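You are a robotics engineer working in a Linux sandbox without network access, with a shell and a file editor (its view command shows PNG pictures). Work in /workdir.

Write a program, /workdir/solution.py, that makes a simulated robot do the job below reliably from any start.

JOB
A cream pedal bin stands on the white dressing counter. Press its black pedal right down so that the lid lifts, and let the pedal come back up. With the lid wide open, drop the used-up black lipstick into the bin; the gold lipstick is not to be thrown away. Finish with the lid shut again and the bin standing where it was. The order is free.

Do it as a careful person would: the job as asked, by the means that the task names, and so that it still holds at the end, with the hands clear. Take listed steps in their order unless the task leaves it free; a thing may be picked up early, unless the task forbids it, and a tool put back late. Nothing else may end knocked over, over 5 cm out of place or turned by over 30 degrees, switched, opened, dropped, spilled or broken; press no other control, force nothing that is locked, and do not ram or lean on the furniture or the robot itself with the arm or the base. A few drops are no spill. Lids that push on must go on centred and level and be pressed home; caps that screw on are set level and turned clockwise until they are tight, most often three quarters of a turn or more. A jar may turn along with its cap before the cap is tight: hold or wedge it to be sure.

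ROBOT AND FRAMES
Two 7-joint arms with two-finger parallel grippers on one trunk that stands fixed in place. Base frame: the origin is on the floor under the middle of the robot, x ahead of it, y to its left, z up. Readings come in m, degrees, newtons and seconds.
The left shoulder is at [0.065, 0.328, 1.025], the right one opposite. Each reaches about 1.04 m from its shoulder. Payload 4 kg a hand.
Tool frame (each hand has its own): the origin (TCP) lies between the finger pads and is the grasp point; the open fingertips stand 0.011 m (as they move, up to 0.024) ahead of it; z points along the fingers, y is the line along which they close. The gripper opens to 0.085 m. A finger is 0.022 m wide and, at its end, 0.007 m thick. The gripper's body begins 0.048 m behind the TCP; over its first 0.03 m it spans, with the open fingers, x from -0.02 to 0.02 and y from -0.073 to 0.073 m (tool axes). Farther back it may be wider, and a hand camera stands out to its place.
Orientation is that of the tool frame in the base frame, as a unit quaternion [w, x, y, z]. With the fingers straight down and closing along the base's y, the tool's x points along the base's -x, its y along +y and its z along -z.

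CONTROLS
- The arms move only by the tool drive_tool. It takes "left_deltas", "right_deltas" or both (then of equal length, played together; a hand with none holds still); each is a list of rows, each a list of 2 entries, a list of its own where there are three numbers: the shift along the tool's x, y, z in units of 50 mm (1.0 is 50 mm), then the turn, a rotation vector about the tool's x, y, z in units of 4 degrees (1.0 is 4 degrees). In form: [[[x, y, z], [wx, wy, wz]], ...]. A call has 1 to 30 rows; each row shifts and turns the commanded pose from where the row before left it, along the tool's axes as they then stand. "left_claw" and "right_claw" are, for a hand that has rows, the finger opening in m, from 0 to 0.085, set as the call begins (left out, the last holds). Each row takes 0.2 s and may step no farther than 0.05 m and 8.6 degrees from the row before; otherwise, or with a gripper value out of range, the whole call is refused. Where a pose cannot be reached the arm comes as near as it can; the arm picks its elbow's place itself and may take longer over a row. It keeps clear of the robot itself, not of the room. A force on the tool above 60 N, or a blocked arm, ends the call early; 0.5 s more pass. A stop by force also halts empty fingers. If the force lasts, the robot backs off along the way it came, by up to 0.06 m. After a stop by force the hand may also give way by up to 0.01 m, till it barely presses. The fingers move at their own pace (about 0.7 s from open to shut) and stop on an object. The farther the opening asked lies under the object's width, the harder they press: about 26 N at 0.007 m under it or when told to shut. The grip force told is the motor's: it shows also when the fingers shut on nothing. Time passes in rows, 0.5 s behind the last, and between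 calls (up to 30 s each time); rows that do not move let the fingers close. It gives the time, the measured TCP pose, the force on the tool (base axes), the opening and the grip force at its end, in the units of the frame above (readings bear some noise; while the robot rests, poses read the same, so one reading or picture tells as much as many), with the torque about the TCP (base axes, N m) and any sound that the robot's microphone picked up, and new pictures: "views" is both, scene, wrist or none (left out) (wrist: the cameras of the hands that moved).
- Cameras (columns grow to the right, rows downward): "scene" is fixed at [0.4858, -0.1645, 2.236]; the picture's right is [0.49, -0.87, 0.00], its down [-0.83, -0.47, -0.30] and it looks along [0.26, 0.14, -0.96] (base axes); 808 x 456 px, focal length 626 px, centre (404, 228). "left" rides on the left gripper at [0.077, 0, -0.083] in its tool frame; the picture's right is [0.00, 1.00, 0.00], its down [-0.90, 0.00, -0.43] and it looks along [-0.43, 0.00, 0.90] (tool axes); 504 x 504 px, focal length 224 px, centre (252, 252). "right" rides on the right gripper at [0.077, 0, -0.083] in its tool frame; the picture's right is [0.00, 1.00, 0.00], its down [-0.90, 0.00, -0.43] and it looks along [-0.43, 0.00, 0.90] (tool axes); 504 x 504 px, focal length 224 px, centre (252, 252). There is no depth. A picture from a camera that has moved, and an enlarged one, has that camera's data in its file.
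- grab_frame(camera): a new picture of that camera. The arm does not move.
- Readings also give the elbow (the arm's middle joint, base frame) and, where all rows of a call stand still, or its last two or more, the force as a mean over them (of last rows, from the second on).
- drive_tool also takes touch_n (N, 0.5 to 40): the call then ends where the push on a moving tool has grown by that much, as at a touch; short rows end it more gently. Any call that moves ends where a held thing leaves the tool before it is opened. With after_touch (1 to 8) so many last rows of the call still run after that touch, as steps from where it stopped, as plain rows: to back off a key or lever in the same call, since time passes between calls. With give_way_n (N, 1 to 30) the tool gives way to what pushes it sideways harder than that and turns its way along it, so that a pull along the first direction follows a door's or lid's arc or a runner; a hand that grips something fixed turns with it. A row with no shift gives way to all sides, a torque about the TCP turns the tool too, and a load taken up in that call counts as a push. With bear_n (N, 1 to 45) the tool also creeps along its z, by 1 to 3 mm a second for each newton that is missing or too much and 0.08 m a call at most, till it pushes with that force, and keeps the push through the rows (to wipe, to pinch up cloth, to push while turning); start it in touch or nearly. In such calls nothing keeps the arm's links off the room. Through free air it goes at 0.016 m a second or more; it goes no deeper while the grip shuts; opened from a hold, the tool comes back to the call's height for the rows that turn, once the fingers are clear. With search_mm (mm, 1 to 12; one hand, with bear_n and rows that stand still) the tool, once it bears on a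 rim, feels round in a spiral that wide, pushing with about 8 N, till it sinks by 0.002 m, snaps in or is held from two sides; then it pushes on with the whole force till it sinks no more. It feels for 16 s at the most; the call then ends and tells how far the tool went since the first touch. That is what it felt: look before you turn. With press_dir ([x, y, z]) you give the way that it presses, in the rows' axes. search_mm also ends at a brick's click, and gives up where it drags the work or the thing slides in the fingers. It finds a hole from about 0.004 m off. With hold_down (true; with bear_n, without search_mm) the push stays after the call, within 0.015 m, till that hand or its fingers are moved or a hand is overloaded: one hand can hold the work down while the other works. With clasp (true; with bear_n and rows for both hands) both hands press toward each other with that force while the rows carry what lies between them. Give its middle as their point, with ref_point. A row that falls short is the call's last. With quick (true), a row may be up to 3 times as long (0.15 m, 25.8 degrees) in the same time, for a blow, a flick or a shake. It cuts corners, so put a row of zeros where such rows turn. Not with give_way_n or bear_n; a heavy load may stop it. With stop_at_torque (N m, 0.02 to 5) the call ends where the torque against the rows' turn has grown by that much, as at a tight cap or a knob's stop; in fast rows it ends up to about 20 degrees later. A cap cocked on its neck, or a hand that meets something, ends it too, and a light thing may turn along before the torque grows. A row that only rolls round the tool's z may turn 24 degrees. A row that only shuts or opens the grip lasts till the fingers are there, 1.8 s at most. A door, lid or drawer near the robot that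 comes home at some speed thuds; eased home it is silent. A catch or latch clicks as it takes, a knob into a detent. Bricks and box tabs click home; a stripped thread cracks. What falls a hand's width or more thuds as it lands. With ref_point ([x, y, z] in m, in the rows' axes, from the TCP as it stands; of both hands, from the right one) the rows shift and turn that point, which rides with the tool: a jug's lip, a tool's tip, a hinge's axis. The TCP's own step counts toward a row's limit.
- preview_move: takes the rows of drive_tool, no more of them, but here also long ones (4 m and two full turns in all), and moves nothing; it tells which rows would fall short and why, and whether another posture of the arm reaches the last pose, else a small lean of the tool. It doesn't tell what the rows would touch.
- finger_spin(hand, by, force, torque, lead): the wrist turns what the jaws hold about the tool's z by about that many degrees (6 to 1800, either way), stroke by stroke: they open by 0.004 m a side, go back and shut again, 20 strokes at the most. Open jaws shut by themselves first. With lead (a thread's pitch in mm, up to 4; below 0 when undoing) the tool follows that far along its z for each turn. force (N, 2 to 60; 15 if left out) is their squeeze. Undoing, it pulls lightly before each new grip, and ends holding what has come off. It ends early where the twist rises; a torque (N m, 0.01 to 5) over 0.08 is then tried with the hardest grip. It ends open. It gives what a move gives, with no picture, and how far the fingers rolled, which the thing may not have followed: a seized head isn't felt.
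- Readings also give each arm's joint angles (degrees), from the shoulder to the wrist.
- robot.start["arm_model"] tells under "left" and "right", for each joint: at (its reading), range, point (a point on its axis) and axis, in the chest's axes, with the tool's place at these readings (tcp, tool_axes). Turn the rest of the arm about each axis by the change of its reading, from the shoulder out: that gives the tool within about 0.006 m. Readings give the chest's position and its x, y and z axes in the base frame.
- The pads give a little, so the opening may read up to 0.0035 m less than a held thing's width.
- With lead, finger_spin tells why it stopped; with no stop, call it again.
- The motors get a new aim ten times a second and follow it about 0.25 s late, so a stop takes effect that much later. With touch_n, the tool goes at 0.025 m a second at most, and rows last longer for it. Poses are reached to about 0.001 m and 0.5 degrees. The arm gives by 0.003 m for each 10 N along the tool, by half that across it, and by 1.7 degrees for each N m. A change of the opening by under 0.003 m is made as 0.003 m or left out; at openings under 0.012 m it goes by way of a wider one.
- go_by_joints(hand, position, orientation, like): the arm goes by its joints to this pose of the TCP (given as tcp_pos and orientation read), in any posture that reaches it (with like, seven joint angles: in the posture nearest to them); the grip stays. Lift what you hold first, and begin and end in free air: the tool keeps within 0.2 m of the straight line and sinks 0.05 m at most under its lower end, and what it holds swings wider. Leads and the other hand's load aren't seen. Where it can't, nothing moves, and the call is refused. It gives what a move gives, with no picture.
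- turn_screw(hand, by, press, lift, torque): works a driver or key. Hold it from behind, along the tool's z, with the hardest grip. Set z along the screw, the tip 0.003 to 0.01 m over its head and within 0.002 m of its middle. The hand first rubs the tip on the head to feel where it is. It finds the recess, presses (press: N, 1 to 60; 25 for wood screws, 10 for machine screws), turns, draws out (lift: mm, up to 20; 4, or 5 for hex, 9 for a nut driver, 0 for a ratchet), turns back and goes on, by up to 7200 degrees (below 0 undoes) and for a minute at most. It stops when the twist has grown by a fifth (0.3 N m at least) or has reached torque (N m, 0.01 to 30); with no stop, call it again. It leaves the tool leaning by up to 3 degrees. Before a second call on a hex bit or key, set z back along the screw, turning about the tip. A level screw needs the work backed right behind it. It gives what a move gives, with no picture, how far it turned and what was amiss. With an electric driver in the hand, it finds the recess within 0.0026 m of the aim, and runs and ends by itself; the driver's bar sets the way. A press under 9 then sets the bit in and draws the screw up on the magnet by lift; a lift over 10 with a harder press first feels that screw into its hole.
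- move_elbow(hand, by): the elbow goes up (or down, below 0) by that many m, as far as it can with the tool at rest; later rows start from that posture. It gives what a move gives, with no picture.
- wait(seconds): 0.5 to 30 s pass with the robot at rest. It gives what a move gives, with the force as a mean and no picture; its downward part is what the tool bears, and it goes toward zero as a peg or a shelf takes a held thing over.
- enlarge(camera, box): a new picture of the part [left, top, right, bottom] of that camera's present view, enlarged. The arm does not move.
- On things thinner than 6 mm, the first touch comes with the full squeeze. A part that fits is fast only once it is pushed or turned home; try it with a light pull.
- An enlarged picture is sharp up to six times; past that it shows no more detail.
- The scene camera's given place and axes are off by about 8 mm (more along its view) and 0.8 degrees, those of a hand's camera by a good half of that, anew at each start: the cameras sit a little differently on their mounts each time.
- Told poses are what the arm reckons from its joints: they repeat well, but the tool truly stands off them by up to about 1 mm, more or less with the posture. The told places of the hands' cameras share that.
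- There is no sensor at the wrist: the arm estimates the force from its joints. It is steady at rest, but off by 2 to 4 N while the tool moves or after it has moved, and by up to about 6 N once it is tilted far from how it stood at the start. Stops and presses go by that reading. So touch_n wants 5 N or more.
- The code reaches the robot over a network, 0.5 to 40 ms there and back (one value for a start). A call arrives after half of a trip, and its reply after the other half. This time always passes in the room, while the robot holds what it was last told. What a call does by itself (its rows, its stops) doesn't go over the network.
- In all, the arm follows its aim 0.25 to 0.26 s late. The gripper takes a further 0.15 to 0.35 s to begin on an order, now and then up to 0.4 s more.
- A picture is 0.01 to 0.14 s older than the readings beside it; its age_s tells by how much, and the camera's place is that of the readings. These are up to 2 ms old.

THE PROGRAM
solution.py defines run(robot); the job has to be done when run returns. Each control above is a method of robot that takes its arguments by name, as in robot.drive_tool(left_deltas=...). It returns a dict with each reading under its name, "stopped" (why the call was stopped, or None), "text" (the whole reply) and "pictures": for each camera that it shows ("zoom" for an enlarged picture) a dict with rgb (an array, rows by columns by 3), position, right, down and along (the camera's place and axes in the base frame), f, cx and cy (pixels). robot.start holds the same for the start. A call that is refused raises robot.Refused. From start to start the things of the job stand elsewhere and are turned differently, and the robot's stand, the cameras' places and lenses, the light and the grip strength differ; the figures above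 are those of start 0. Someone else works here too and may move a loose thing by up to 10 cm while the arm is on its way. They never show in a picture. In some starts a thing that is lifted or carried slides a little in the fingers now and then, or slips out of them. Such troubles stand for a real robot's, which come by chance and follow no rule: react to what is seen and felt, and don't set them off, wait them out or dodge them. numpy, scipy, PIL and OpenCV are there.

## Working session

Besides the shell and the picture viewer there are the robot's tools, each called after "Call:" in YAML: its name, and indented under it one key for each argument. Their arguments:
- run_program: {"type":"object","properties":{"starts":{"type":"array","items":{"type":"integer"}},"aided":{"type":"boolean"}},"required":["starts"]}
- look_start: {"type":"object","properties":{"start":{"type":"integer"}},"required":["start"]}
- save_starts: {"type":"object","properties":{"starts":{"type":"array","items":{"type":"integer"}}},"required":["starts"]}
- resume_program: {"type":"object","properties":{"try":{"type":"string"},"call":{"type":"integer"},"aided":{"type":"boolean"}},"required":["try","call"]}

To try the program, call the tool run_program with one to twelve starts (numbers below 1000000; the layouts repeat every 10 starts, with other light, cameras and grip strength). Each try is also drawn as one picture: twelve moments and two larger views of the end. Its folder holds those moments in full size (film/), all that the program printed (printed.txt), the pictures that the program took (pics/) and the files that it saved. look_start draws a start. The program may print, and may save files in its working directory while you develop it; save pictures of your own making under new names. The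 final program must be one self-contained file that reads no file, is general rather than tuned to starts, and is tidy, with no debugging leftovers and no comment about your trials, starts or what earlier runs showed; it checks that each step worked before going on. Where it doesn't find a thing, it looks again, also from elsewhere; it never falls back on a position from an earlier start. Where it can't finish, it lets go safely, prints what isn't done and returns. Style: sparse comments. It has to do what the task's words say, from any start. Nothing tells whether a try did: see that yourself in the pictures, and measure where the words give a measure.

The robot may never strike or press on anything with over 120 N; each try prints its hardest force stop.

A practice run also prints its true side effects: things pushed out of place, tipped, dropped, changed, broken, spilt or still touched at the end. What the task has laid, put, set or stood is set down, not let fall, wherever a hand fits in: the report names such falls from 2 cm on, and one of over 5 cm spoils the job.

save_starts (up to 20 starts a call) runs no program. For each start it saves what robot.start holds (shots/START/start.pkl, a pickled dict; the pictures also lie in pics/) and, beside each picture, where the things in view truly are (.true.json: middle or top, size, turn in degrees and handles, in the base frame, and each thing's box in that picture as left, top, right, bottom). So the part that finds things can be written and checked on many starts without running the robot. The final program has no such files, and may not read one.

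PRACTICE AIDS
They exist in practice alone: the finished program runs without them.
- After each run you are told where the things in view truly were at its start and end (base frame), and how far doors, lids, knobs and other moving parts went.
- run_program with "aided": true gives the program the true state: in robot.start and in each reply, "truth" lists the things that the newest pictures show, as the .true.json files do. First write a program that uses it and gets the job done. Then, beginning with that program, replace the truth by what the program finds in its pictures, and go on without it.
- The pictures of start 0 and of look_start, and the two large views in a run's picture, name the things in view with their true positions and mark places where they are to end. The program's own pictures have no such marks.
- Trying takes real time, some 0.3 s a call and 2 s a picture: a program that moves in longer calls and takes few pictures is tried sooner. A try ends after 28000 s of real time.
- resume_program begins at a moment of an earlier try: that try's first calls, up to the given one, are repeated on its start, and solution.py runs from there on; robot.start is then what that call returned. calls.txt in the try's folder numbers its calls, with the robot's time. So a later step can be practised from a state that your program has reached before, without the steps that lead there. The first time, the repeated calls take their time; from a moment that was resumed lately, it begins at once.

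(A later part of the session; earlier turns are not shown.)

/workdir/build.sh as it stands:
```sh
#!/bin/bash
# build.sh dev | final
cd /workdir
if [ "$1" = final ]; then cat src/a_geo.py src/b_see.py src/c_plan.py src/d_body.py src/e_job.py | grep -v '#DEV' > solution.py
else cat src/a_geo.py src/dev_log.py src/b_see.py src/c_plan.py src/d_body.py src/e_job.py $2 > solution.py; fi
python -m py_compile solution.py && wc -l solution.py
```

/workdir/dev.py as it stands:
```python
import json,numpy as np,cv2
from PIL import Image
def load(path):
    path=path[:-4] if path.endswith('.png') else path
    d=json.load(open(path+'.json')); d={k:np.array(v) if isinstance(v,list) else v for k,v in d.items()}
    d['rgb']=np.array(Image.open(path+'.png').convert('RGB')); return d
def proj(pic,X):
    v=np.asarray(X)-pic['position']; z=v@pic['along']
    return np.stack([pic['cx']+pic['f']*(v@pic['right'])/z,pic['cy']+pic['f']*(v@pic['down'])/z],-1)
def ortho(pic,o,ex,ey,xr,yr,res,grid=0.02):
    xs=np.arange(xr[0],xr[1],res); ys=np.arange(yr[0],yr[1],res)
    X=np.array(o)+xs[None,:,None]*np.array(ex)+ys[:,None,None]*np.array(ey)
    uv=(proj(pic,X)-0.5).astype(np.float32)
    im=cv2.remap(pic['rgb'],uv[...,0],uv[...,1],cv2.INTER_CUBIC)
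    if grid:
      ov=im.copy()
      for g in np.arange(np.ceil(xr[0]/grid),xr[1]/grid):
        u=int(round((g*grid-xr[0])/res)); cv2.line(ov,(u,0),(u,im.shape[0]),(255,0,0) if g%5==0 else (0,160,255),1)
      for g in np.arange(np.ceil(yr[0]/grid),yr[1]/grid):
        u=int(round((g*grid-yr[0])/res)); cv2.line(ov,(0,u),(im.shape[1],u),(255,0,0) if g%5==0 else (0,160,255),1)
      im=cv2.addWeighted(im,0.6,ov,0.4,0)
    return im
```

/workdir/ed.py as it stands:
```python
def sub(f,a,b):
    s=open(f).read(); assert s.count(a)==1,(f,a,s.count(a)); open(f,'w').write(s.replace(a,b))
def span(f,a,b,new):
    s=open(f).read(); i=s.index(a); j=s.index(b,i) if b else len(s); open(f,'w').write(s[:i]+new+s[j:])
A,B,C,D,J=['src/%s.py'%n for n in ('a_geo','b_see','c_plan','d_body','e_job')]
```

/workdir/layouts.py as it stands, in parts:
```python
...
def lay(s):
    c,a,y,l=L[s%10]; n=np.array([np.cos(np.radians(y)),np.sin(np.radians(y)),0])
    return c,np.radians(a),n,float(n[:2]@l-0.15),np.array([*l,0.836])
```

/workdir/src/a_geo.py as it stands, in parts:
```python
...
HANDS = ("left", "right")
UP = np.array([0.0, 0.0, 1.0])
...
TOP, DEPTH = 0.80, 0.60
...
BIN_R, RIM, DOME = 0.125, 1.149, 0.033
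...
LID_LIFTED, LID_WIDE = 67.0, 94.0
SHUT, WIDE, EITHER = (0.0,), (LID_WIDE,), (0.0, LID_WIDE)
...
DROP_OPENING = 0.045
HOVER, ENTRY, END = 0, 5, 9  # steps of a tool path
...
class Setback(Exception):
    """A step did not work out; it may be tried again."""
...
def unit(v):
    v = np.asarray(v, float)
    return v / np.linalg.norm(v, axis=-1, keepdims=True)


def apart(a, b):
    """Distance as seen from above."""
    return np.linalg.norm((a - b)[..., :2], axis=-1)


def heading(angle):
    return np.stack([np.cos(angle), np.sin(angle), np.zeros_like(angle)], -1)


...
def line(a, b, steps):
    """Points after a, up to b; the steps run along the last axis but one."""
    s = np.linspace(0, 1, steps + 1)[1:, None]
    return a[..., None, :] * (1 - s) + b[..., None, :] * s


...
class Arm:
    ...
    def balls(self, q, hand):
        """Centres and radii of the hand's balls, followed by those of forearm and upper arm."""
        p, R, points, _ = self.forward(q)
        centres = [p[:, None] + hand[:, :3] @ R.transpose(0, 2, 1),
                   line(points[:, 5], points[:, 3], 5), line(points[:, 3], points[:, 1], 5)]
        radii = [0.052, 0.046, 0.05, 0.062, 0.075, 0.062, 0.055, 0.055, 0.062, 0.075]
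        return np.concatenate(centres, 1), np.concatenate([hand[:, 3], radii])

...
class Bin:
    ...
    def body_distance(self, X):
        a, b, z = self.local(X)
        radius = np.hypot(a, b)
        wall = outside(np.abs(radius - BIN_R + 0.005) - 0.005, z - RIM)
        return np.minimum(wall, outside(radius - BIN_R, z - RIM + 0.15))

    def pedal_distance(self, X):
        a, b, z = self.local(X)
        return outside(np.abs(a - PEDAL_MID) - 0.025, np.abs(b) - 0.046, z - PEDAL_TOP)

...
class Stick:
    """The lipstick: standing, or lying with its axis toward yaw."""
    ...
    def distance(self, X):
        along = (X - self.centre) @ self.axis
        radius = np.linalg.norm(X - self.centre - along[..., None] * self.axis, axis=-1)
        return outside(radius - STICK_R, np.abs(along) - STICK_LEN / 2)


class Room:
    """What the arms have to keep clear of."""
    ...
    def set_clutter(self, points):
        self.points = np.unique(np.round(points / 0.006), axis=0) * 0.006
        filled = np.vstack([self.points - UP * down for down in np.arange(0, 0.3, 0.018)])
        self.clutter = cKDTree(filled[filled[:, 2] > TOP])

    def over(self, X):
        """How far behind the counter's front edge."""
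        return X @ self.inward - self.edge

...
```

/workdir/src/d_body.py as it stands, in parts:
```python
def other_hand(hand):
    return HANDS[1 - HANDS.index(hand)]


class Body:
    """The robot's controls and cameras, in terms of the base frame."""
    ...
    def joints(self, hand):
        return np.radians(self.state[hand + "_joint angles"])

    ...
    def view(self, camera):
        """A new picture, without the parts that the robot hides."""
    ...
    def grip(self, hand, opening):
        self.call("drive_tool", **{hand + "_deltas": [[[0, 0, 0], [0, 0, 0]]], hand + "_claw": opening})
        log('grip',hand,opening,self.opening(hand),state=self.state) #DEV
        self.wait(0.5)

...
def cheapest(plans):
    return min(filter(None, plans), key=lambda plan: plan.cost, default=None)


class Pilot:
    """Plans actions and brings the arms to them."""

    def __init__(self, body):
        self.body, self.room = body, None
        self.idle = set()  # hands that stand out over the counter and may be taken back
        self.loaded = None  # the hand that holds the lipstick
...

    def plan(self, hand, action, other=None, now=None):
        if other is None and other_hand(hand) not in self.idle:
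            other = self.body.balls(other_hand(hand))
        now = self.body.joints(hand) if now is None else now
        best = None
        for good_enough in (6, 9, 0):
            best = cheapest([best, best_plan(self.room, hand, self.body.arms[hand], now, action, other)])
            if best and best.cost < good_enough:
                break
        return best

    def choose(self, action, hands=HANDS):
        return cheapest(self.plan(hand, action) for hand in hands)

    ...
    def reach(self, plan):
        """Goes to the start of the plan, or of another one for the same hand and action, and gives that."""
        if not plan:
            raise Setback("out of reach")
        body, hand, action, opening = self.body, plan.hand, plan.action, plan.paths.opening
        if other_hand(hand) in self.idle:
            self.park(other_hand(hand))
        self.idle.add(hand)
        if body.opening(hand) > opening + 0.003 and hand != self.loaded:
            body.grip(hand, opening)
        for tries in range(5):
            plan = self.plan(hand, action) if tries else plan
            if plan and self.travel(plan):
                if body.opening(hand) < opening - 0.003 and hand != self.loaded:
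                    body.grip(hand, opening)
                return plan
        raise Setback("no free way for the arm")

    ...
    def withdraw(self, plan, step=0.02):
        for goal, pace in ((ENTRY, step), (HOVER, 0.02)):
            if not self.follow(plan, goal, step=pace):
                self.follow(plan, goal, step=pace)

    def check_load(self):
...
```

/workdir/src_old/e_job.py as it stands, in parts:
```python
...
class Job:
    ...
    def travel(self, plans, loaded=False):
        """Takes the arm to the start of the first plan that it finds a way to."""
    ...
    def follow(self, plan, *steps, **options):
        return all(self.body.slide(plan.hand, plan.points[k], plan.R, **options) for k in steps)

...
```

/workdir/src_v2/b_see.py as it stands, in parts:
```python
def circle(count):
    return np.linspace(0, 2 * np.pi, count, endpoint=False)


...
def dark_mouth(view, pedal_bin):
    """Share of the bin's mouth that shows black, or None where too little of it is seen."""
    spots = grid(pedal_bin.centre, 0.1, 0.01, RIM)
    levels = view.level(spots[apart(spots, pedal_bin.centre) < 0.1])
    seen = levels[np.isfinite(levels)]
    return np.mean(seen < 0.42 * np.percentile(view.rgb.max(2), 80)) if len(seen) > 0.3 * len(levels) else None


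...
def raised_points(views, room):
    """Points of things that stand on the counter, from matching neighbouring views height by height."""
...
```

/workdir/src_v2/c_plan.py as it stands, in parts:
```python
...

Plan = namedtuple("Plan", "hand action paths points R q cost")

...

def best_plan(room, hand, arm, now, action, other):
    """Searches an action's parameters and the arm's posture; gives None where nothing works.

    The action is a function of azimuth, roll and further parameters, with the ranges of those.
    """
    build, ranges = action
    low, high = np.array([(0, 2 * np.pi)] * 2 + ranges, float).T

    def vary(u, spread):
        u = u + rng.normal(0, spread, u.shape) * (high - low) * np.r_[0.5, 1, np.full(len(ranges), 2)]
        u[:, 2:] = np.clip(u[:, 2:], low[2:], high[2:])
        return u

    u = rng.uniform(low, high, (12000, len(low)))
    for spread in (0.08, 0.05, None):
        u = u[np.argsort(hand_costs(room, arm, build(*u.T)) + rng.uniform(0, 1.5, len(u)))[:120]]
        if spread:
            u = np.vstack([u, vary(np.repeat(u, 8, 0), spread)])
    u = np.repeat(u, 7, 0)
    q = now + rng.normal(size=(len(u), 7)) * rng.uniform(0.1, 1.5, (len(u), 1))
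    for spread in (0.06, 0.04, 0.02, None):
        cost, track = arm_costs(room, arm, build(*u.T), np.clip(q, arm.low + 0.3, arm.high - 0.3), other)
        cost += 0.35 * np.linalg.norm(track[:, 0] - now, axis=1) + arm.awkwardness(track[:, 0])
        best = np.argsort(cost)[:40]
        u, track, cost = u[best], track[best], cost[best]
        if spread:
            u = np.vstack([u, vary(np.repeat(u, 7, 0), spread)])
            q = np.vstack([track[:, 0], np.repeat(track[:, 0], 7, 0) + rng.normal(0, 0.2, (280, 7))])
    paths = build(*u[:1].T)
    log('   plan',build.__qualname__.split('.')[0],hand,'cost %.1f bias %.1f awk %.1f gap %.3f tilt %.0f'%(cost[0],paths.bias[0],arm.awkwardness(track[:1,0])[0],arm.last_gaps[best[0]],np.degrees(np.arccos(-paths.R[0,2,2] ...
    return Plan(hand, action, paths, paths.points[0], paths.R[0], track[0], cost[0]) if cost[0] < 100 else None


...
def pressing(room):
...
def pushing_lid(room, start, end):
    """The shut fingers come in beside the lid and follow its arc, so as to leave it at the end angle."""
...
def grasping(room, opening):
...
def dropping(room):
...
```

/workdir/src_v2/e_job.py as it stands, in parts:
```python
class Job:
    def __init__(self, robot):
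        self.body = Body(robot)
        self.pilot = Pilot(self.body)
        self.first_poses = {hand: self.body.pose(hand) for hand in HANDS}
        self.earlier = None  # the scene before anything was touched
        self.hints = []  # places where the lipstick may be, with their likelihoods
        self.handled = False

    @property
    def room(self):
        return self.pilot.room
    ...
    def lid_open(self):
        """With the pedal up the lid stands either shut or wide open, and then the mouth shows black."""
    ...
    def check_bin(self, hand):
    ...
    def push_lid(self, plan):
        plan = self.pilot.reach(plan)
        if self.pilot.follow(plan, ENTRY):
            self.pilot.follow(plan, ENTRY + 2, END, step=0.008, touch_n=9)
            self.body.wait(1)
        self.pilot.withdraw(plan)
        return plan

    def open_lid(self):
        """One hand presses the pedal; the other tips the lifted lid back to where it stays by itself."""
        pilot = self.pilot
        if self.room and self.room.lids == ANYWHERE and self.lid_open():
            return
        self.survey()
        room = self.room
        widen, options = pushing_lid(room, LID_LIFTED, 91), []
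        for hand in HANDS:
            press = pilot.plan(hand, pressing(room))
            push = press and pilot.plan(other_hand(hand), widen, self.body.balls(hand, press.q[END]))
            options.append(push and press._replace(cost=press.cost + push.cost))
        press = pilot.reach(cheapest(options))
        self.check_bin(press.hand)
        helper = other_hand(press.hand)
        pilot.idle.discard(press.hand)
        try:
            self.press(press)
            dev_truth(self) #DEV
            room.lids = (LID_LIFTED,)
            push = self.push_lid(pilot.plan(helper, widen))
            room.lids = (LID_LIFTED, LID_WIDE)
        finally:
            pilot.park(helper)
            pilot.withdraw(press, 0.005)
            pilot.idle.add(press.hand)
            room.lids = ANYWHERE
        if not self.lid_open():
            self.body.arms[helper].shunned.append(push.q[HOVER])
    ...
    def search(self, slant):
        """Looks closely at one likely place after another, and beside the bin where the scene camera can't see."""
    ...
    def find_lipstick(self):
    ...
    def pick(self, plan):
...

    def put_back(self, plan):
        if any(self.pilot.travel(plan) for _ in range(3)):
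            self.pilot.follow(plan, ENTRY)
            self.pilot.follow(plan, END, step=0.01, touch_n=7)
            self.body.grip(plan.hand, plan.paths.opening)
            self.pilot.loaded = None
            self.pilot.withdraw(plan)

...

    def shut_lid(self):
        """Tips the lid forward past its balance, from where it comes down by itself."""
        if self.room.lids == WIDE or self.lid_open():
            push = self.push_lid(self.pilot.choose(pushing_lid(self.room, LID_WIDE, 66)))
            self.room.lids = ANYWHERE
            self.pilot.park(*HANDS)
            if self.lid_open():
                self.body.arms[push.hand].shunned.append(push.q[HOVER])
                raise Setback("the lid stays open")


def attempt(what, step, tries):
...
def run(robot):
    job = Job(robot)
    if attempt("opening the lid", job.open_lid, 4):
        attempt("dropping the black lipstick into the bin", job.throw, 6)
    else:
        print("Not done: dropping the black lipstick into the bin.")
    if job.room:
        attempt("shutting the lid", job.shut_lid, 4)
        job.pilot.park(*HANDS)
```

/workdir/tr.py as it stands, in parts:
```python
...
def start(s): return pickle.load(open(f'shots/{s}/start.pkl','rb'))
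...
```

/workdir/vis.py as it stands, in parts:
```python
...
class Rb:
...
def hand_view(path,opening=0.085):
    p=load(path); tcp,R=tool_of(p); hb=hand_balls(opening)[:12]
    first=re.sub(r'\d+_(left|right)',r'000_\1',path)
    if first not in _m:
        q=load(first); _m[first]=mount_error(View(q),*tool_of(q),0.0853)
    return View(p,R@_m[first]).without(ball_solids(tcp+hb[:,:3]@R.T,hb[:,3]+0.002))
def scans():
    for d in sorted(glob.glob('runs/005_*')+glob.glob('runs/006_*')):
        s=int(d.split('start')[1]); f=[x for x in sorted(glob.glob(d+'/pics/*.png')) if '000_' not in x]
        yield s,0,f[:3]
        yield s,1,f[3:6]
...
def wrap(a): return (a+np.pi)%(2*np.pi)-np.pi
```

View /workdir/runs/011_start49/film.png

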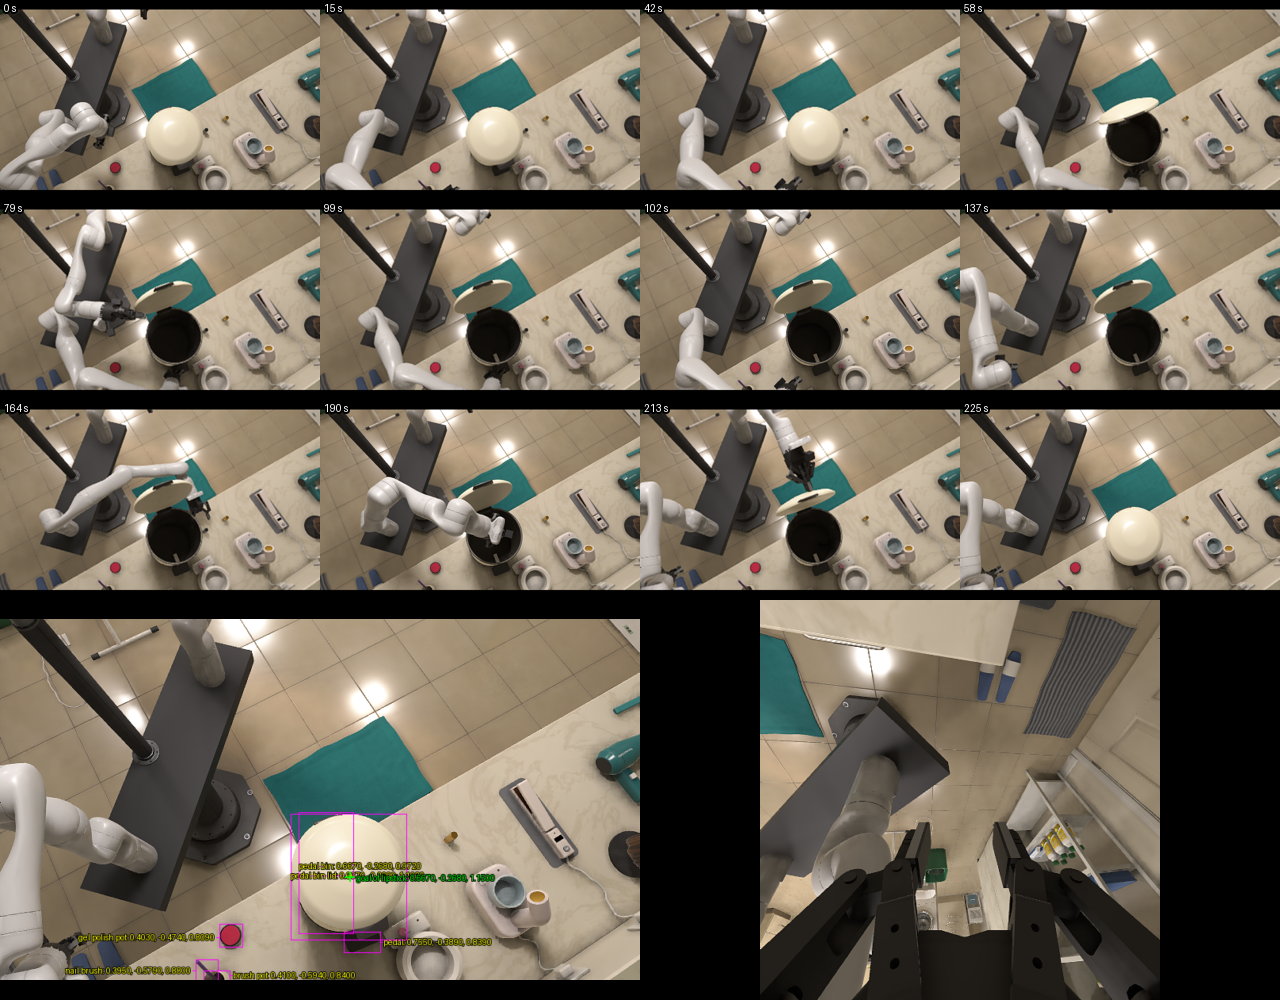

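```bash
cd /workdir && cat layouts.py tr.py; python - <<'E'
exec(open('vis.py').read())
for s in range(10):
    c,a,n,e,l=lay(s)
    al=np.cross(UP,n); c3=np.r_[c[:2],0]
    print(s,'bin',np.round(c[:2],3),'dist %.2f'%np.hypot(*c[:2]),'bearing %.0f'%np.degrees(np.arctan2(c[1],c[0])),'inward %.0f'%np.degrees(np.arctan2(n[1],n[0])),'edge %.3f'%e,'bin over %.3f along %.3f'%(c3@n-e,c3@al),'yaw rel inward %.0f'%np.degrees(wrap(a-np.arctan2(n[1],n[0]))),'stick over %.3f along-bin %.3f'%(l@n-e,(l-c3)@al), 'shoulder z',start(s)['chest position'])
E
```

```text
import numpy as np
# bin xy, pedal dir, counter yaw, black lipstick xy (development only)
L={0:((0.796,-0.058),135.6,45,(0.643,0.134)),1:((0.707,-0.073),-178.7,0,(0.75,0.14)),2:((0.666,-0.201),-134.4,-45,(0.912,-0.007)),
3:((0.667,0.053),143.2,45,(0.573,0.205)),4:((0.665,0.341),-80.7,0,(0.7,0.59)),5:((0.719,-0.17),-128,-45,(0.983,0.064)),
6:((0.811,0.035),132.3,45,(0.643,0.276)),7:((0.528,0.366),-136.2,45,(0.396,0.523)),8:((0.754,-0.199),-129.7,-45,(0.983,-0.007)),9:((0.667,-0.268),-54,-45,(0.841,-0.148))}
def lay(s):
    c,a,y,l=L[s%10]; n=np.array([np.cos(np.radians(y)),np.sin(np.radians(y)),0])
    return c,np.radians(a),n,float(n[:2]@l-0.15),np.array([*l,0.836])
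import json,pickle,numpy as np
def truth(s):
    T={}
    for c in ['scene','left','right']:
        for t in json.load(open(f'shots/{s}/pics/000_{c}.true.json'))['things']:
            T[(t['name'],tuple(t['centre']))]=t
    return list(T.values())
def start(s): return pickle.load(open(f'shots/{s}/start.pkl','rb'))
if __name__=='__main__':
  for s in range(20):
    print('---',s, start(s)['pictures']['scene']['position'], start(s)['pictures']['scene']['f'], start(s)['left_tcp_pos'], start(s)['right_tcp_pos'],start(s)['chest position'])
    for t in sorted(truth(s),key=lambda t:t['name']):
        if ('pedal' in t['name'] or 'lipstick'==t['name']): print('  ',{k:v for k,v in t.items() if k not in('box','moves','tilt','now')})
0 bin [ 0.796 -0.058] dist 0.80 bearing -4 inward 45 edge 0.399 bin over 0.122 along -0.604 yaw rel inward 91 stick over 0.150 along-bin 0.244 shoulder z [-0.0001, -0.0001, 1.025]
1 bin [ 0.707 -0.073] dist 0.71 bearing -6 inward 0 edge 0.600 bin over 0.107 along -0.073 yaw rel inward -179 stick over 0.150 along-bin 0.213 shoulder z [0.0001, 0.0, 1.025]
2 bin [ 0.666 -0.201] dist 0.70 bearing -17 inward -45 edge 0.500 bin over 0.113 along 0.329 yaw rel inward -89 stick over 0.150 along-bin 0.311 shoulder z [0.0, 0.0, 1.0249]
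3 bin [0.667 0.053] dist 0.67 bearing 5 inward 45 edge 0.400 bin over 0.109 along -0.434 yaw rel inward 98 stick over 0.150 along-bin 0.174 shoulder z [-0.0001, 0.0001, 1.0248]
4 bin [0.665 0.341] dist 0.75 bearing 27 inward 0 edge 0.550 bin over 0.115 along 0.341 yaw rel inward -81 stick over 0.150 along-bin 0.249 shoulder z [-0.0, 0.0, 1.0247]
5 bin [ 0.719 -0.17 ] dist 0.74 bearing -13 inward -45 edge 0.500 bin over 0.129 along 0.388 yaw rel inward -83 stick over 0.150 along-bin 0.352 shoulder z [0.0001, 0.0001, 1.025]
6 bin [0.811 0.035] dist 0.81 bearing 2 inward 45 edge 0.500 bin over 0.098 along -0.549 yaw rel inward 87 stick over 0.150 along-bin 0.289 shoulder z [0.0001, 0.0001, 1.0248]
7 bin [0.528 0.366] dist 0.64 bearing 35 inward 45 edge 0.500 bin over 0.132 along -0.115 yaw rel inward 179 stick over 0.150 along-bin 0.204 shoulder z [-0.0001, -0.0001, 1.0247]
8 bin [ 0.754 -0.199] dist 0.78 bearing -15 inward -45 edge 0.550 bin over 0.124 along 0.392 yaw rel inward -85 stick over 0.150 along-bin 0.298 shoulder z [-0.0, 0.0002, 1.0251]
9 bin [ 0.667 -0.268] dist 0.72 bearing -22 inward -45 edge 0.549 bin over 0.112 along 0.282 yaw rel inward -9 stick over 0.150 along-bin 0.208 shoulder z [0.0, 0.0001, 1.0248]
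```

```bash
cd /workdir && cat > t24.py <<'E'
exec(open('vis.py').read())
import pickle
def log(*a,**k): pass
if not os.path.exists('out/clutter.pkl'):
    P=[]
    for s,k,f in scans():
        c,a,n,e,l=lay(s); room=Room(Bin(*c,a),n,e); room.stick=Stick(*l[:2],0.,False)
        X=raised_points([hand_view(x) for x in f],room); X=X[room.stick.distance(X)>0.018]
        al=np.cross(UP,n)
        P.append((s,k,np.c_[room.over(X),(X-room.bin.centre)@al,X[:,2]]))
    pickle.dump(P,open('out/clutter.pkl','wb'))
P=pickle.load(open('out/clutter.pkl','rb'))
def synth(i):
    r=np.random.default_rng(i)
    while True:
        inw=np.radians(r.choice([-45,0,45])); n=heading(inw); al=np.cross(UP,n)
        edge=r.choice([0.4,0.45,0.5,0.55,0.6]); c=n*(edge+r.uniform(0.098,0.132))+al*r.uniform(-0.7,0.5)
        l=c+n*(edge+0.15-c@n)+al*r.uniform(0.17,0.35)
        if 0.62<np.hypot(*c[:2])<0.83 and -30<np.degrees(np.arctan2(c[1],c[0]))<38 and np.hypot(*l[:2])<1.0: break
    rel=90*(i%4)+r.uniform(-10,10)
    room=Room(Bin(c[0],c[1],inw+np.radians(rel)),n,edge)
    Y=np.vstack([p for s,k,p in P if s==9]); X=n*(edge+Y[:,:1])+al*(c@al+Y[:,1:2])+UP*Y[:,2:]
    st=Stick(*l[:2],0.,False)
    X=X[(room.bin.pedal_distance(X)>0.014)&(room.bin.body_distance(X)>0.015)&(st.distance(X)>0.07)]
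    room.set_clutter(X)
    return room,st,'%3d inw %3.0f edge %.2f bin %.2f %5.2f rel %3.0f stick %.2f %5.2f'%(i,np.degrees(inw),edge,c[0],c[1],rel,l[0],l[1])
if __name__=='__main__':
  for i in range(int(sys.argv[1]),int(sys.argv[2])):
    room,st,txt=synth(i); body=Body(Rb(start(i%10))); pilot=Pilot(body); pilot.room=room; t=time.time()
    pilot.idle=set(HANDS); f=lambda p:'%4.1f'%p.cost if p else ' -- '
    for h in HANDS:
        p=pilot.plan(h,pressing(room)); w=p and pilot.plan(other_hand(h),pushing_lid(room,LID_LIFTED,91),body.balls(h,p.q[END]))
        txt+=' | %s press %s widen %s'%(h[0],f(p),f(w))
    room.lids=WIDE; room.stick=st
    for h in HANDS:
        txt+=' | %s g %s d %s s %s'%(h[0],f(pilot.plan(h,grasping(room,0.07))),f(pilot.plan(h,dropping(room))),f(pilot.plan(h,pushing_lid(room,LID_WIDE,66))))
    print(txt,'%.0fs'%(time.time()-t),flush=True)
E
export OMP_NUM_THREADS=1 OPENBLAS_NUM_THREADS=1; python t24.py 0 0; (timeout 560 python t24.py 0 16 > o1 2>&1 &) ; timeout 560 python t24.py 16 32 > o2 2>&1; sleep 5; cat o1 o2
```

```text
  0 inw   0 edge 0.50 bin 0.63  0.28 rel   7 stick 0.65  0.45 | l press  --  widen  --  | r press  --  widen  --  | l g  3.1 d  1.0 s  0.7 | r g  --  d  2.6 s  0.8 40s
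  1 inw -45 edge 0.45 bin 0.61 -0.19 rel  91 stick 0.80 -0.04 | l press  3.2 widen  2.1 | r press  6.5 widen  0.9 | l g  4.7 d  1.5 s  1.9 | r g  5.9 d  0.8 s  0.5 14s
  2 inw  45 edge 0.50 bin 0.58  0.30 rel 189 stick 0.40  0.52 | l press  2.2 widen  1.7 | r press  2.5 widen  0.5 | l g  1.0 d  0.5 s  1.0 | r g  3.0 d  1.9 s  --  14s
  3 inw  45 edge 0.55 bin 0.62  0.30 rel 269 stick 0.47  0.52 | l press  5.1 widen  0.8 | r press  4.4 widen  1.7 | l g  1.2 d  1.0 s  0.7 | r g  3.8 d  1.9 s  1.6 13s
  4 inw   0 edge 0.55 bin 0.66  0.26 rel   7 stick 0.70  0.46 | l press  --  widen  --  | r press  --  widen  --  | l g  1.7 d  1.8 s  0.9 | r g  --  d  2.7 s  0.7 35s
  5 inw -45 edge 0.50 bin 0.71 -0.18 rel  88 stick 0.95  0.03 | l press  4.9 widen  2.3 | r press 10.2 widen  1.4 | l g  2.2 d  2.0 s  0.9 | r g  4.0 d  1.8 s  0.5 23s
  6 inw   0 edge 0.50 bin 0.61 -0.26 rel 190 stick 0.65 -0.02 | l press  2.5 widen  0.5 | r press  4.6 widen  0.9 | l g  1.6 d  1.8 s  2.8 | r g  2.4 d  0.4 s  6.1 17s
  7 inw   0 edge 0.60 bin 0.72  0.05 rel 264 stick 0.75  0.39 | l press  4.9 widen  1.1 | r press  2.6 widen  0.9 | l g  0.9 d  1.6 s  0.6 | r g  3.8 d  1.7 s  2.6 21s
  8 inw  45 edge 0.45 bin 0.64  0.19 rel   7 stick 0.43  0.42 | l press  --  widen  --  | r press  --  widen  --  | l g  0.6 d  0.9 s  0.5 | r g  1.6 d  4.0 s  0.6 41s
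  9 inw   0 edge 0.60 bin 0.71  0.02 rel  94 stick 0.75  0.33 | l press  2.5 widen  1.2 | r press  4.9 widen  1.0 | l g  0.8 d  1.5 s  1.9 | r g  3.0 d  1.7 s  0.7 19s
 10 inw -45 edge 0.50 bin 0.65 -0.24 rel 182 stick 0.83 -0.09 | l press  2.2 widen  0.5 | r press  2.0 widen  1.6 | l g  2.5 d  1.9 s  --  | r g  4.6 d  0.7 s  2.0 23s
 11 inw  45 edge 0.60 bin 0.69  0.33 rel 273 stick 0.53  0.53 | l press  8.5 widen  1.2 | r press  6.8 widen  1.4 | l g  1.5 d  1.2 s  0.5 | r g  4.7 d  2.5 s  2.0 24s
 12 inw  45 edge 0.50 bin 0.72  0.17 rel   3 stick 0.59  0.33 | l press  --  widen  --  | r press  --  widen  --  | l g  1.0 d  1.4 s  0.6 | r g  3.1 d  4.9 s  0.6 33s
 13 inw  45 edge 0.60 bin 0.77  0.27 rel  82 stick 0.56  0.50 | l press  2.6 widen  1.0 | r press  5.9 widen  0.6 | l g  0.3 d  1.4 s  2.8 | r g  2.4 d  2.5 s  1.1 14s
 14 inw   0 edge 0.55 bin 0.67  0.21 rel 179 stick 0.70  0.51 | l press  4.2 widen  1.1 | r press  3.1 widen  0.6 | l g  1.0 d  0.9 s  6.3 | r g  --  d  1.8 s  5.6 26s
 16 inw -45 edge 0.55 bin 0.71 -0.21 rel  -9 stick 0.97 -0.02 | l press  --  widen  --  | r press  5.6 widen  7.2 | l g  2.7 d  4.9 s  0.6 | r g  4.1 d  0.8 s  0.6 23s
 17 inw  45 edge 0.60 bin 0.67  0.36 rel  87 stick 0.54  0.52 | l press  2.7 widen  1.4 | r press  6.0 widen  0.6 | l g  3.7 d  0.9 s  1.8 | r g  --  d  2.6 s  1.6 19s
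 18 inw  45 edge 0.45 bin 0.66  0.15 rel 189 stick 0.55  0.30 | l press  2.2 widen  1.4 | r press  3.1 widen  0.6 | l g  1.8 d  1.0 s  1.3 | r g  4.4 d  1.8 s  --  14s
 19 inw   0 edge 0.55 bin 0.67 -0.15 rel 267 stick 0.70  0.20 | l press  8.6 widen  0.8 | r press  2.8 widen  1.6 | l g  1.0 d  2.0 s  0.9 | r g  1.6 d  1.1 s  1.2 23s
 20 inw  45 edge 0.45 bin 0.79  0.01 rel  -2 stick 0.63  0.22 | l press  --  widen  --  | r press  --  widen  --  | l g  1.1 d  2.1 s  0.7 | r g  3.2 d  3.6 s  0.6 33s
 21 inw   0 edge 0.60 bin 0.71  0.32 rel  84 stick 0.75  0.62 | l press  2.8 widen  4.2 | r press  --  widen  --  | l g  1.3 d  1.1 s  0.8 | r g  --  d  3.2 s  0.8 31s
 22 inw  45 edge 0.45 bin 0.81 -0.03 rel 179 stick 0.64  0.21 | l press  2.6 widen  1.4 | r press  2.3 widen  0.9 | l g  0.9 d  2.1 s  1.9 | r g  1.6 d  2.0 s  --  14s
 23 inw -45 edge 0.60 bin 0.70 -0.29 rel 272 stick 0.89 -0.17 | l press  6.0 widen  0.5 | r press  2.3 widen  1.8 | l g  5.2 d  2.2 s  1.1 | r g  7.9 d  0.7 s  2.4 21s
 24 inw   0 edge 0.50 bin 0.62  0.35 rel   5 stick 0.65  0.53 | l press  --  widen  --  | r press  --  widen  --  | l g  2.5 d  1.4 s  0.6 | r g  --  d  2.8 s  0.9 32s
 25 inw -45 edge 0.40 bin 0.70 -0.01 rel  82 stick 0.96  0.18 | l press  5.1 widen  5.0 | r press  --  widen  --  | l g  2.1 d  1.6 s  0.6 | r g  --  d  2.8 s  0.6 30s
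 26 inw  45 edge 0.55 bin 0.57  0.36 rel 171 stick 0.43  0.56 | l press  2.6 widen  2.3 | r press  2.4 widen  0.5 | l g  0.9 d  0.6 s  2.8 | r g  3.7 d  2.0 s  --  15s
 27 inw   0 edge 0.60 bin 0.73 -0.34 rel 275 stick 0.75 -0.10 | l press  --  widen  --  | r press  3.6 widen  3.8 | l g  2.3 d  4.3 s  1.0 | r g  2.3 d  1.1 s  0.7 21s
 28 inw   0 edge 0.60 bin 0.73  0.22 rel  -9 stick 0.75  0.39 | l press  --  widen  --  | r press  --  widen  --  | l g  3.3 d  2.6 s  0.6 | r g  --  d  2.6 s  0.8 36s
 29 inw   0 edge 0.60 bin 0.71 -0.11 rel  95 stick 0.75  0.11 | l press  2.7 widen  0.9 | r press  3.4 widen  1.0 | l g  4.0 d  1.7 s  3.3 | r g  7.2 d  1.4 s  0.6 24s
 30 inw  45 edge 0.60 bin 0.59  0.41 rel 182 stick 0.40  0.66 | l press  2.3 widen  --  | r press  2.3 widen  0.4 | l g  0.3 d  0.6 s  2.1 | r g  --  d  2.5 s  --  20s
 31 inw   0 edge 0.60 bin 0.70  0.11 rel 274 stick 0.75  0.36 | l press  5.9 widen  1.0 | r press  2.4 widen  1.0 | l g  2.6 d  1.3 s  0.5 | r g  7.4 d  1.6 s  3.1 15s
```

```bash
cd /workdir && cat > t25.py <<'E'
exec(open('t24.py').read().split("if __name__")[0])
def log(*a,**k): print(*a)
for i in map(int,sys.argv[1:]):
    room,st,txt=synth(i); body=Body(Rb(start(i%10))); print(txt)
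    for clutter in (1,0):
        if not clutter: room.set_clutter(np.zeros((0,3)))
        for h in HANDS: best_plan(room,h,body.arms[h],body.joints(h),pressing(room),None)
E
export OMP_NUM_THREADS=1 OPENBLAS_NUM_THREADS=1; (python t25.py 0 4 8 12 > o1 2>&1 &) ; python t25.py 20 24 28 16 > o2 2>&1; sleep 8; cat o1 o2
python - <<'E'
import pickle,numpy as np,cv2
P=pickle.load(open('out/clutter.pkl','rb'))
im=np.full((700,1400,3),255,np.uint8)
for s,k,p in P:
    for o,a,z in p: cv2.circle(im,(int(800-a*1000),int(650-o*1000)),1,(0,int(min(255,(z-0.8)*1500)),255*(s==9)),-1)
cv2.circle(im,(800,650-112),125,(255,0,0),2); cv2.rectangle(im,(754,650-112-177),(846,650-112-127),(255,0,0),2); cv2.line(im,(0,650),(1400,650),(0,0,0),1)
cv2.imwrite('out/clutter.png',im)
E
```

```text
  0 inw   0 edge 0.50 bin 0.63  0.28 rel   7 stick 0.65  0.45
   plan pressing left cost 114.3 bias 2.6 awk 0.0 gap -0.010 tilt 51
   plan pressing right cost 122.6 bias 4.2 awk 0.0 gap -0.023 tilt 69
   plan pressing left cost 111.3 bias 3.0 awk 0.0 gap 0.002 tilt 57
   plan pressing right cost 121.4 bias 3.9 awk 0.0 gap -0.021 tilt 68
  4 inw   0 edge 0.55 bin 0.66  0.26 rel   7 stick 0.70  0.46
   plan pressing left cost 114.9 bias 2.9 awk 0.1 gap -0.007 tilt 55
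   plan pressing right cost 125.4 bias 4.2 awk 0.0 gap -0.030 tilt 69
   plan pressing left cost 113.6 bias 2.7 awk 0.0 gap -0.004 tilt 52
   plan pressing right cost 124.1 bias 4.2 awk 0.0 gap -0.028 tilt 69
  8 inw  45 edge 0.45 bin 0.64  0.19 rel   7 stick 0.43  0.42
   plan pressing left cost 110.8 bias 0.6 awk 0.0 gap -0.005 tilt 24
   plan pressing right cost 135.1 bias 3.6 awk 0.0 gap -0.049 tilt 62
   plan pressing left cost 5.0 bias 2.0 awk 0.0 gap 0.025 tilt 50
   plan pressing right cost 135.3 bias 3.6 awk 0.0 gap -0.047 tilt 63
 12 inw  45 edge 0.50 bin 0.72  0.17 rel   3 stick 0.59  0.33
   plan pressing left cost 112.6 bias 1.1 awk 0.0 gap -0.011 tilt 34
   plan pressing right cost 146.2 bias 4.2 awk 2.0 gap -0.062 tilt 69
   plan pressing left cost 6.0 bias 2.1 awk 0.0 gap 0.021 tilt 45
   plan pressing right cost 144.1 bias 4.2 awk 0.0 gap -0.062 tilt 69
 20 inw  45 edge 0.45 bin 0.79  0.01 rel  -2 stick 0.63  0.22
   plan pressing left cost 113.2 bias 2.1 awk 0.0 gap -0.008 tilt 45
   plan pressing right cost 135.0 bias 3.9 awk 0.0 gap -0.049 tilt 66
   plan pressing left cost 6.5 bias 2.8 awk 0.0 gap 0.022 tilt 54
   plan pressing right cost 134.3 bias 3.9 awk 0.0 gap -0.048 tilt 66
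 24 inw   0 edge 0.50 bin 0.62  0.35 rel   5 stick 0.65  0.53
   plan pressing left cost 115.4 bias 3.3 awk 0.0 gap -0.009 tilt 59
   plan pressing right cost 125.3 bias 3.9 awk 0.0 gap -0.031 tilt 66
   plan pressing left cost 115.8 bias 3.2 awk 0.0 gap -0.011 tilt 59
   plan pressing right cost 122.7 bias 4.2 awk 0.0 gap -0.023 tilt 69
 28 inw   0 edge 0.60 bin 0.73  0.22 rel  -9 stick 0.75  0.39
   plan pressing left cost 126.9 bias 3.6 awk 0.0 gap -0.032 tilt 62
   plan pressing right cost 119.3 bias 4.2 awk 0.0 gap -0.017 tilt 69
   plan pressing left cost 127.8 bias 3.8 awk 0.0 gap -0.034 tilt 65
   plan pressing right cost 117.5 bias 4.1 awk 0.0 gap -0.011 tilt 69
 16 inw -45 edge 0.55 bin 0.71 -0.21 rel  -9 stick 0.97 -0.02
   plan pressing left cost 147.7 bias 4.1 awk 0.0 gap -0.065 tilt 69
   plan pressing right cost 5.7 bias 1.2 awk 0.0 gap 0.017 tilt 33
   plan pressing left cost 147.3 bias 4.2 awk 0.0 gap -0.064 tilt 69
   plan pressing right cost 4.1 bias 2.0 awk 0.0 gap 0.030 tilt 42
```

View /workdir/out/clutter.png

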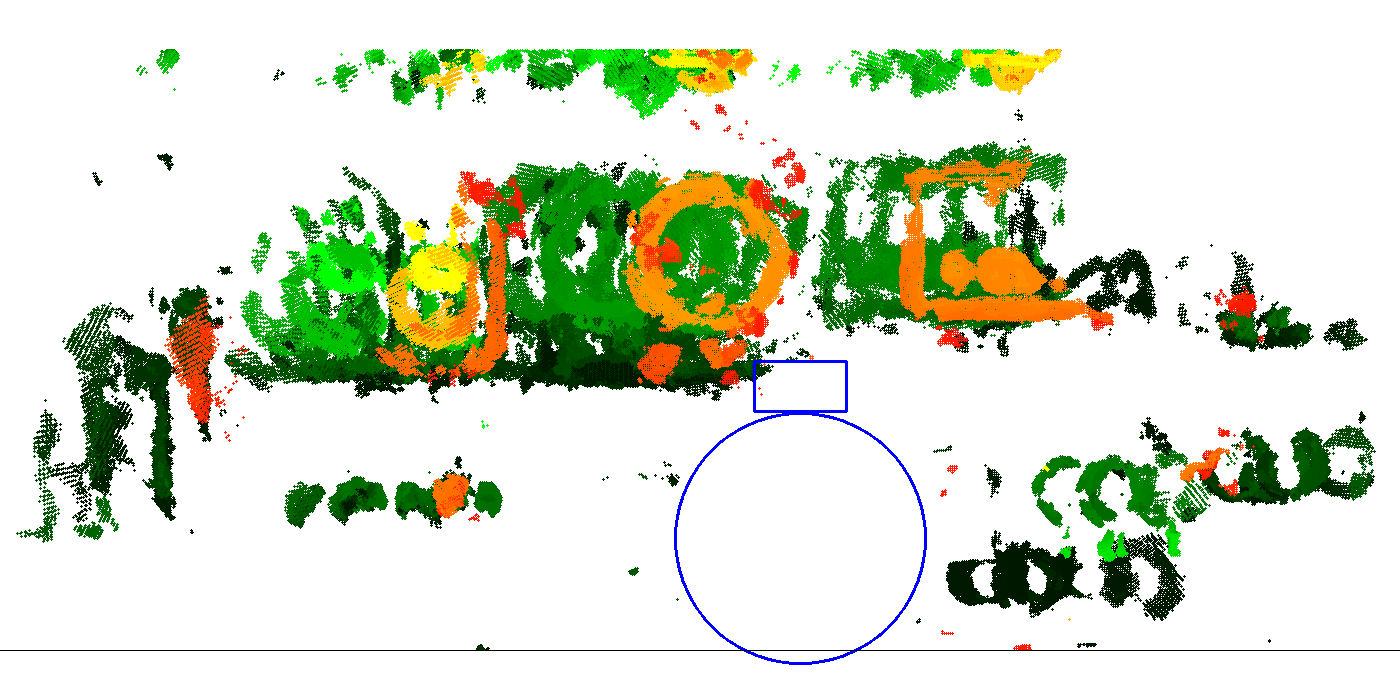

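```bash
cd /workdir && cat > t26.py <<'E'
exec(open('t24.py').read().split("if __name__")[0])
ids=[i for i in range(0,400,4) if 'inw -45' in synth(i)[2]][:16]
for i in ids[int(sys.argv[1])::2]:
    room,st,txt=synth(i); body=Body(Rb(start(i%10))); pilot=Pilot(body); pilot.room=room; t=time.time()
    pilot.idle=set(HANDS); f=lambda p:'%4.1f'%p.cost if p else ' -- '
    h='right'
    for rep in range(3):
        p=pilot.plan(h,pressing(room)); w=p and pilot.plan(other_hand(h),pushing_lid(room,LID_LIFTED,91),body.balls(h,p.q[END]))
        txt+=' | press %s widen %s'%(f(p),f(w))
        if not p: break
    print(txt,'%.0fs'%(time.time()-t),flush=True)
E
export OMP_NUM_THREADS=1 OPENBLAS_NUM_THREADS=1; (timeout 560 python t26.py 0 > o1 2>&1 &) ; timeout 560 python t26.py 1 > o2 2>&1; sleep 20; cat o1 o2
```

```text
 16 inw -45 edge 0.55 bin 0.71 -0.21 rel  -9 stick 0.97 -0.02 | press  5.3 widen  6.2 | press  5.5 widen  7.1 | press  5.4 widen  5.4 23s
 80 inw -45 edge 0.55 bin 0.68 -0.24 rel   2 stick 0.87 -0.12 | press  6.6 widen 11.1 | press  6.4 widen 10.0 | press  6.5 widen 11.5 38s
108 inw -45 edge 0.50 bin 0.78 -0.07 rel  -3 stick 0.96  0.04 | press  6.9 widen  4.8 | press  7.0 widen  4.5 | press  7.1 widen  4.6 30s
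120 inw -45 edge 0.55 bin 0.71 -0.25 rel   9 stick 0.93 -0.06 | press  --  widen  --  19s
148 inw -45 edge 0.55 bin 0.60 -0.34 rel  -2 stick 0.83 -0.16 | press  6.3 widen  9.4 | press  6.1 widen  8.7 | press  6.3 widen 10.2 42s
176 inw -45 edge 0.60 bin 0.70 -0.30 rel  -6 stick 0.87 -0.19 | press  6.0 widen 12.7 | press  6.7 widen 12.6 | press  6.3 widen 13.4 36s
212 inw -45 edge 0.45 bin 0.60 -0.21 rel   2 stick 0.87  0.02 | press  8.5 widen  7.0 | press  8.4 widen  7.2 | press  8.3 widen  6.9 35s
252 inw -45 edge 0.50 bin 0.59 -0.28 rel  -9 stick 0.76 -0.16 | press  5.3 widen  9.9 | press  5.3 widen  8.9 | press  5.0 widen 11.8 27s
 48 inw -45 edge 0.55 bin 0.61 -0.34 rel -10 stick 0.79 -0.20 | press  5.5 widen 11.6 | press  5.6 widen 13.5 | press  5.4 widen 14.9 24s
 88 inw -45 edge 0.55 bin 0.70 -0.23 rel   8 stick 0.88 -0.11 | press  7.3 widen  8.4 | press  7.5 widen  9.7 | press  7.2 widen  8.4 37s
116 inw -45 edge 0.40 bin 0.69 -0.06 rel   0 stick 0.95  0.17 | press  7.9 widen  8.9 | press  7.7 widen  8.6 | press  7.7 widen 10.1 40s
132 inw -45 edge 0.55 bin 0.77 -0.15 rel   5 stick 0.93 -0.06 | press  8.0 widen 10.1 | press  8.0 widen  9.1 | press  8.2 widen  8.5 38s
168 inw -45 edge 0.40 bin 0.73 -0.02 rel  -9 stick 0.98  0.20 | press  6.3 widen  6.0 | press  6.0 widen  4.8 | press  6.4 widen  4.7 44s
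208 inw -45 edge 0.60 bin 0.65 -0.37 rel   3 stick 0.80 -0.26 | press  8.9 widen 10.8 | press  8.9 widen 10.8 | press  9.1 widen 11.3 63s
248 inw -45 edge 0.45 bin 0.65 -0.13 rel   9 stick 0.84 -0.01 | press  7.0 widen  6.1 | press  6.9 widen  6.5 | press  7.0 widen  6.5 39s
260 inw -45 edge 0.50 bin 0.56 -0.30 rel   0 stick 0.80 -0.12 | press  6.1 widen  5.8 | press  6.1 widen  6.7 | press  5.8 widen  5.9 39s
```

```bash
cd /workdir && python - <<'E'
from ed import *
sub(C,'"hand action paths points R q cost")','"hand action u paths points R q cost")')
sub(C,"def best_plan(room, hand, arm, now, action, other):","def best_plan(room, hand, arm, now, action, other, known):")
sub(C,'''    """Searches an action's parameters and the arm's posture; gives None where nothing works.

    The action is a function of azimuth, roll and further parameters, with the ranges of those.
''','''    """Searches an action's parameters u and the arm's posture q; gives None where nothing works.

    The action is a function of azimuth, roll and further parameters, with the ranges of those.
    A known plan for the same action takes part in the search.
''')
sub(C,"    for spread in (0.06, 0.04, 0.02, None):\n","    if known:\n        u[0], q[0] = known.u, known.q[HOVER]\n    for spread in (0.06, 0.04, 0.02, None):\n")
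sub(C,"    return Plan(hand, action, paths, paths.points[0], paths.R[0], track[0], cost[0]) if cost[0] < 100 else None",
"    plan = Plan(hand, action, u[0], paths, paths.points[0], paths.R[0], track[0], cost[0])\n    return plan if plan.cost < 100 else None")
span(D,"    def plan(self, hand, action","\n    def choose",'''    def plan(self, hand, action, other=None, now=None, known=None):
        """The best plan found, with more searching where there is little room."""
        if other is None and other_hand(hand) not in self.idle:
            other = self.body.balls(other_hand(hand))
        now, best = self.body.joints(hand) if now is None else now, None
        for good_enough in (6, 8, 0):
            found = best_plan(self.room, hand, self.body.arms[hand], now, action, other, best or known)
            best = cheapest([best, found])
            if best and best.cost < good_enough:
                break
        return best
''')
sub(D,"            plan = self.plan(hand, action) if tries else plan\n","            plan = self.plan(hand, action, known=plan) if tries else plan\n")

sub(J,'''        self.handled = False

''','''        self.handled = False
        self.grasp = self.drop = None  # the plans by which the lipstick was taken and is to be dropped

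''')
span(J,"        widen, options = pushing_lid(room","        self.check_bin(press.hand)",'''        widen, options = pushing_lid(room, LID_LIFTED, 91), []
        for hand in HANDS:
            press = pilot.plan(hand, pressing(room))
            push = press and pilot.plan(other_hand(hand), widen, self.body.balls(hand, press.q[END]))
            options.append((press, push))
        press, push = cheapest_pair(options, "pedal and lid are")
        press = pilot.reach(press)
''')
sub(J,"self.push_lid(pilot.plan(helper, widen))","self.push_lid(pilot.plan(helper, widen, known=push))")
span(J,"    def put_back(self, plan):","    def shut_lid",'''    def fetch(self):
        pilot, room, options = self.pilot, self.room, []
        self.find_lipstick()
        for hand in HANDS:
            grasp = pilot.plan(hand, grasping(room, 0.07))
            if not grasp or grasp.cost > 3:
                grasp = cheapest([grasp, pilot.plan(hand, grasping(room, 0.048))])
            options.append((grasp, grasp and pilot.plan(hand, dropping(room), now=grasp.q[HOVER])))
        grasp, self.drop = cheapest_pair(options, "the lipstick is")
        self.grasp = pilot.reach(grasp)
        self.pick(self.grasp)

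    def put_back(self):
        """Sets the lipstick down where it was taken from."""
        pilot, plan = self.pilot, self.grasp
        if pilot.loaded:
            if not any(pilot.travel(plan) for _ in range(3)) or not pilot.follow(plan, ENTRY):
                raise Setback("no free way to set the lipstick down")
            pilot.follow(plan, END, step=0.01, touch_n=7)
            self.body.grip(plan.hand, plan.paths.opening)
            pilot.loaded = None
            pilot.withdraw(plan)

    def check_mouth(self, hand):
        darks = [dark_mouth(self.body.view(camera), self.room.bin) for camera in (hand, "scene")]
        log('darks',darks) #DEV
        dark = max((dark for dark in darks if dark is not None), default=1)
        if dark < 0.85:
            self.check_bin(hand)
        if dark < 0.25:
            self.room.lids = EITHER
            raise Setback("the lid has fallen shut")

    def release(self):
        """Lets go low over the mouth and listens for the landing."""
        pilot, body, hand = self.pilot, self.body, self.pilot.loaded
        drop = pilot.reach(pilot.plan(hand, dropping(self.room), known=self.drop))
        self.check_mouth(hand)
        try:
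            arrived = pilot.follow(drop, -1)
            pilot.check_load()
            if not arrived:
                body.arms[hand].shunned.append(drop.q[HOVER])
                raise Setback("the hand did not get down to the bin's mouth")
            thuds = body.thuds
            body.grip(hand, DROP_OPENING)
            pilot.loaded = None
        finally:
            pilot.follow(drop, HOVER)
        if body.thuds == thuds:
            body.grip(hand, 0.085)
        if body.thuds == thuds:
            raise Setback("the lipstick was not heard to land")

    def throw(self):
        pilot = self.pilot
        try:
            if self.room.lids != WIDE and not self.lid_open():
                self.put_back()
                self.open_lid()
            if not pilot.loaded:
                self.fetch()
            self.release()
        except Slip:
            lost = np.array(pilot.trail[-2:])
            log('SLIP',lost) #DEV
            if self.room.lids != WIDE or apart(lost, self.room.bin.centre).max() > BIN_R - 0.05:
                self.hints = [(0.8, place * (1, 1, 0) + UP * TOP) for place in lost]
                raise

''')
sub(J,'''        attempt("dropping the black lipstick into the bin", job.throw, 6)
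''','''        attempt("dropping the black lipstick into the bin", job.throw, 7)
        attempt("setting the lipstick down again", job.put_back, 3)
''')
sub(D,'''    return min(filter(None, plans), key=lambda plan: plan.cost, default=None)
''','''    return min(filter(None, plans), key=lambda plan: plan.cost, default=None)


def cheapest_pair(pairs, what):
    pairs = list(filter(all, pairs))
    if not pairs:
        raise Setback(f"{what} out of reach")
    return min(pairs, key=lambda pair: pair[0].cost + pair[1].cost)
''')
E
grep -n "def check_bin" -A10 src/e_job.py
```

```text
102:    def check_bin(self, hand):
103-        views, known = [self.body.view(hand), self.body.view("scene")], self.room.bin
104-        found = fit_bin(views, known.centre, 0.11)
105-        gain = share_shown(views, found, BIN_EDGES) - share_shown(views, known, BIN_EDGES)
106-        log('check bin',found.pose-known.pose,gain) #DEV
107-        if gain > 0.15 and apart(found.pedal, known.pedal) > 0.015:
108-            self.room.bin, self.room.doubt = found, 0.015
109-            raise Setback("the bin has been moved")
110-
111-    def press(self, plan):
112-        """Presses the pedal until it stops, which has to be at its full depth."""
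```

```bash
cd /workdir && python - <<'E'
from ed import *
sub(D,'''    def choose(self, action, hands=HANDS):
        return cheapest(self.plan(hand, action) for hand in hands)''','''    def choose(self, action):
        return cheapest(self.plan(hand, action) for hand in HANDS if hand != self.loaded)''')
E
cat > f_many.py <<'E'


_seen=set()
def once(k):
    if k in _seen: return False
    _seen.add(k); log('FAULT',k); return True
_find=Job.find_lipstick
def find_lipstick(self):
    _find(self)
    if once('moved'):
        r=self.room; away=unit((r.stick.centre-r.bin.centre)*(1,1,0))
        r.stick.centre=r.stick.centre+0.05*away+0.05*r.inward
        self.hints=[(0.9,r.stick.centre)]
Job.find_lipstick=find_lipstick
_cm=Job.check_mouth
def check_mouth(self,hand):
    if once('lid shut'):
        self.room.lids=EITHER; raise Setback('fake lid shut')
    if once('bin moved'):
        b=self.room.bin; self.room.bin=Bin(*(b.pose+0.07*b.front))
        try: _cm(self,hand)
        finally: log('bin now off by',self.room.bin.pose-b.pose); self.room.bin=b
    _cm(self,hand)
Job.check_mouth=check_mouth
E
./build.sh dev f_many.py
```

```text
1366 solution.py
```

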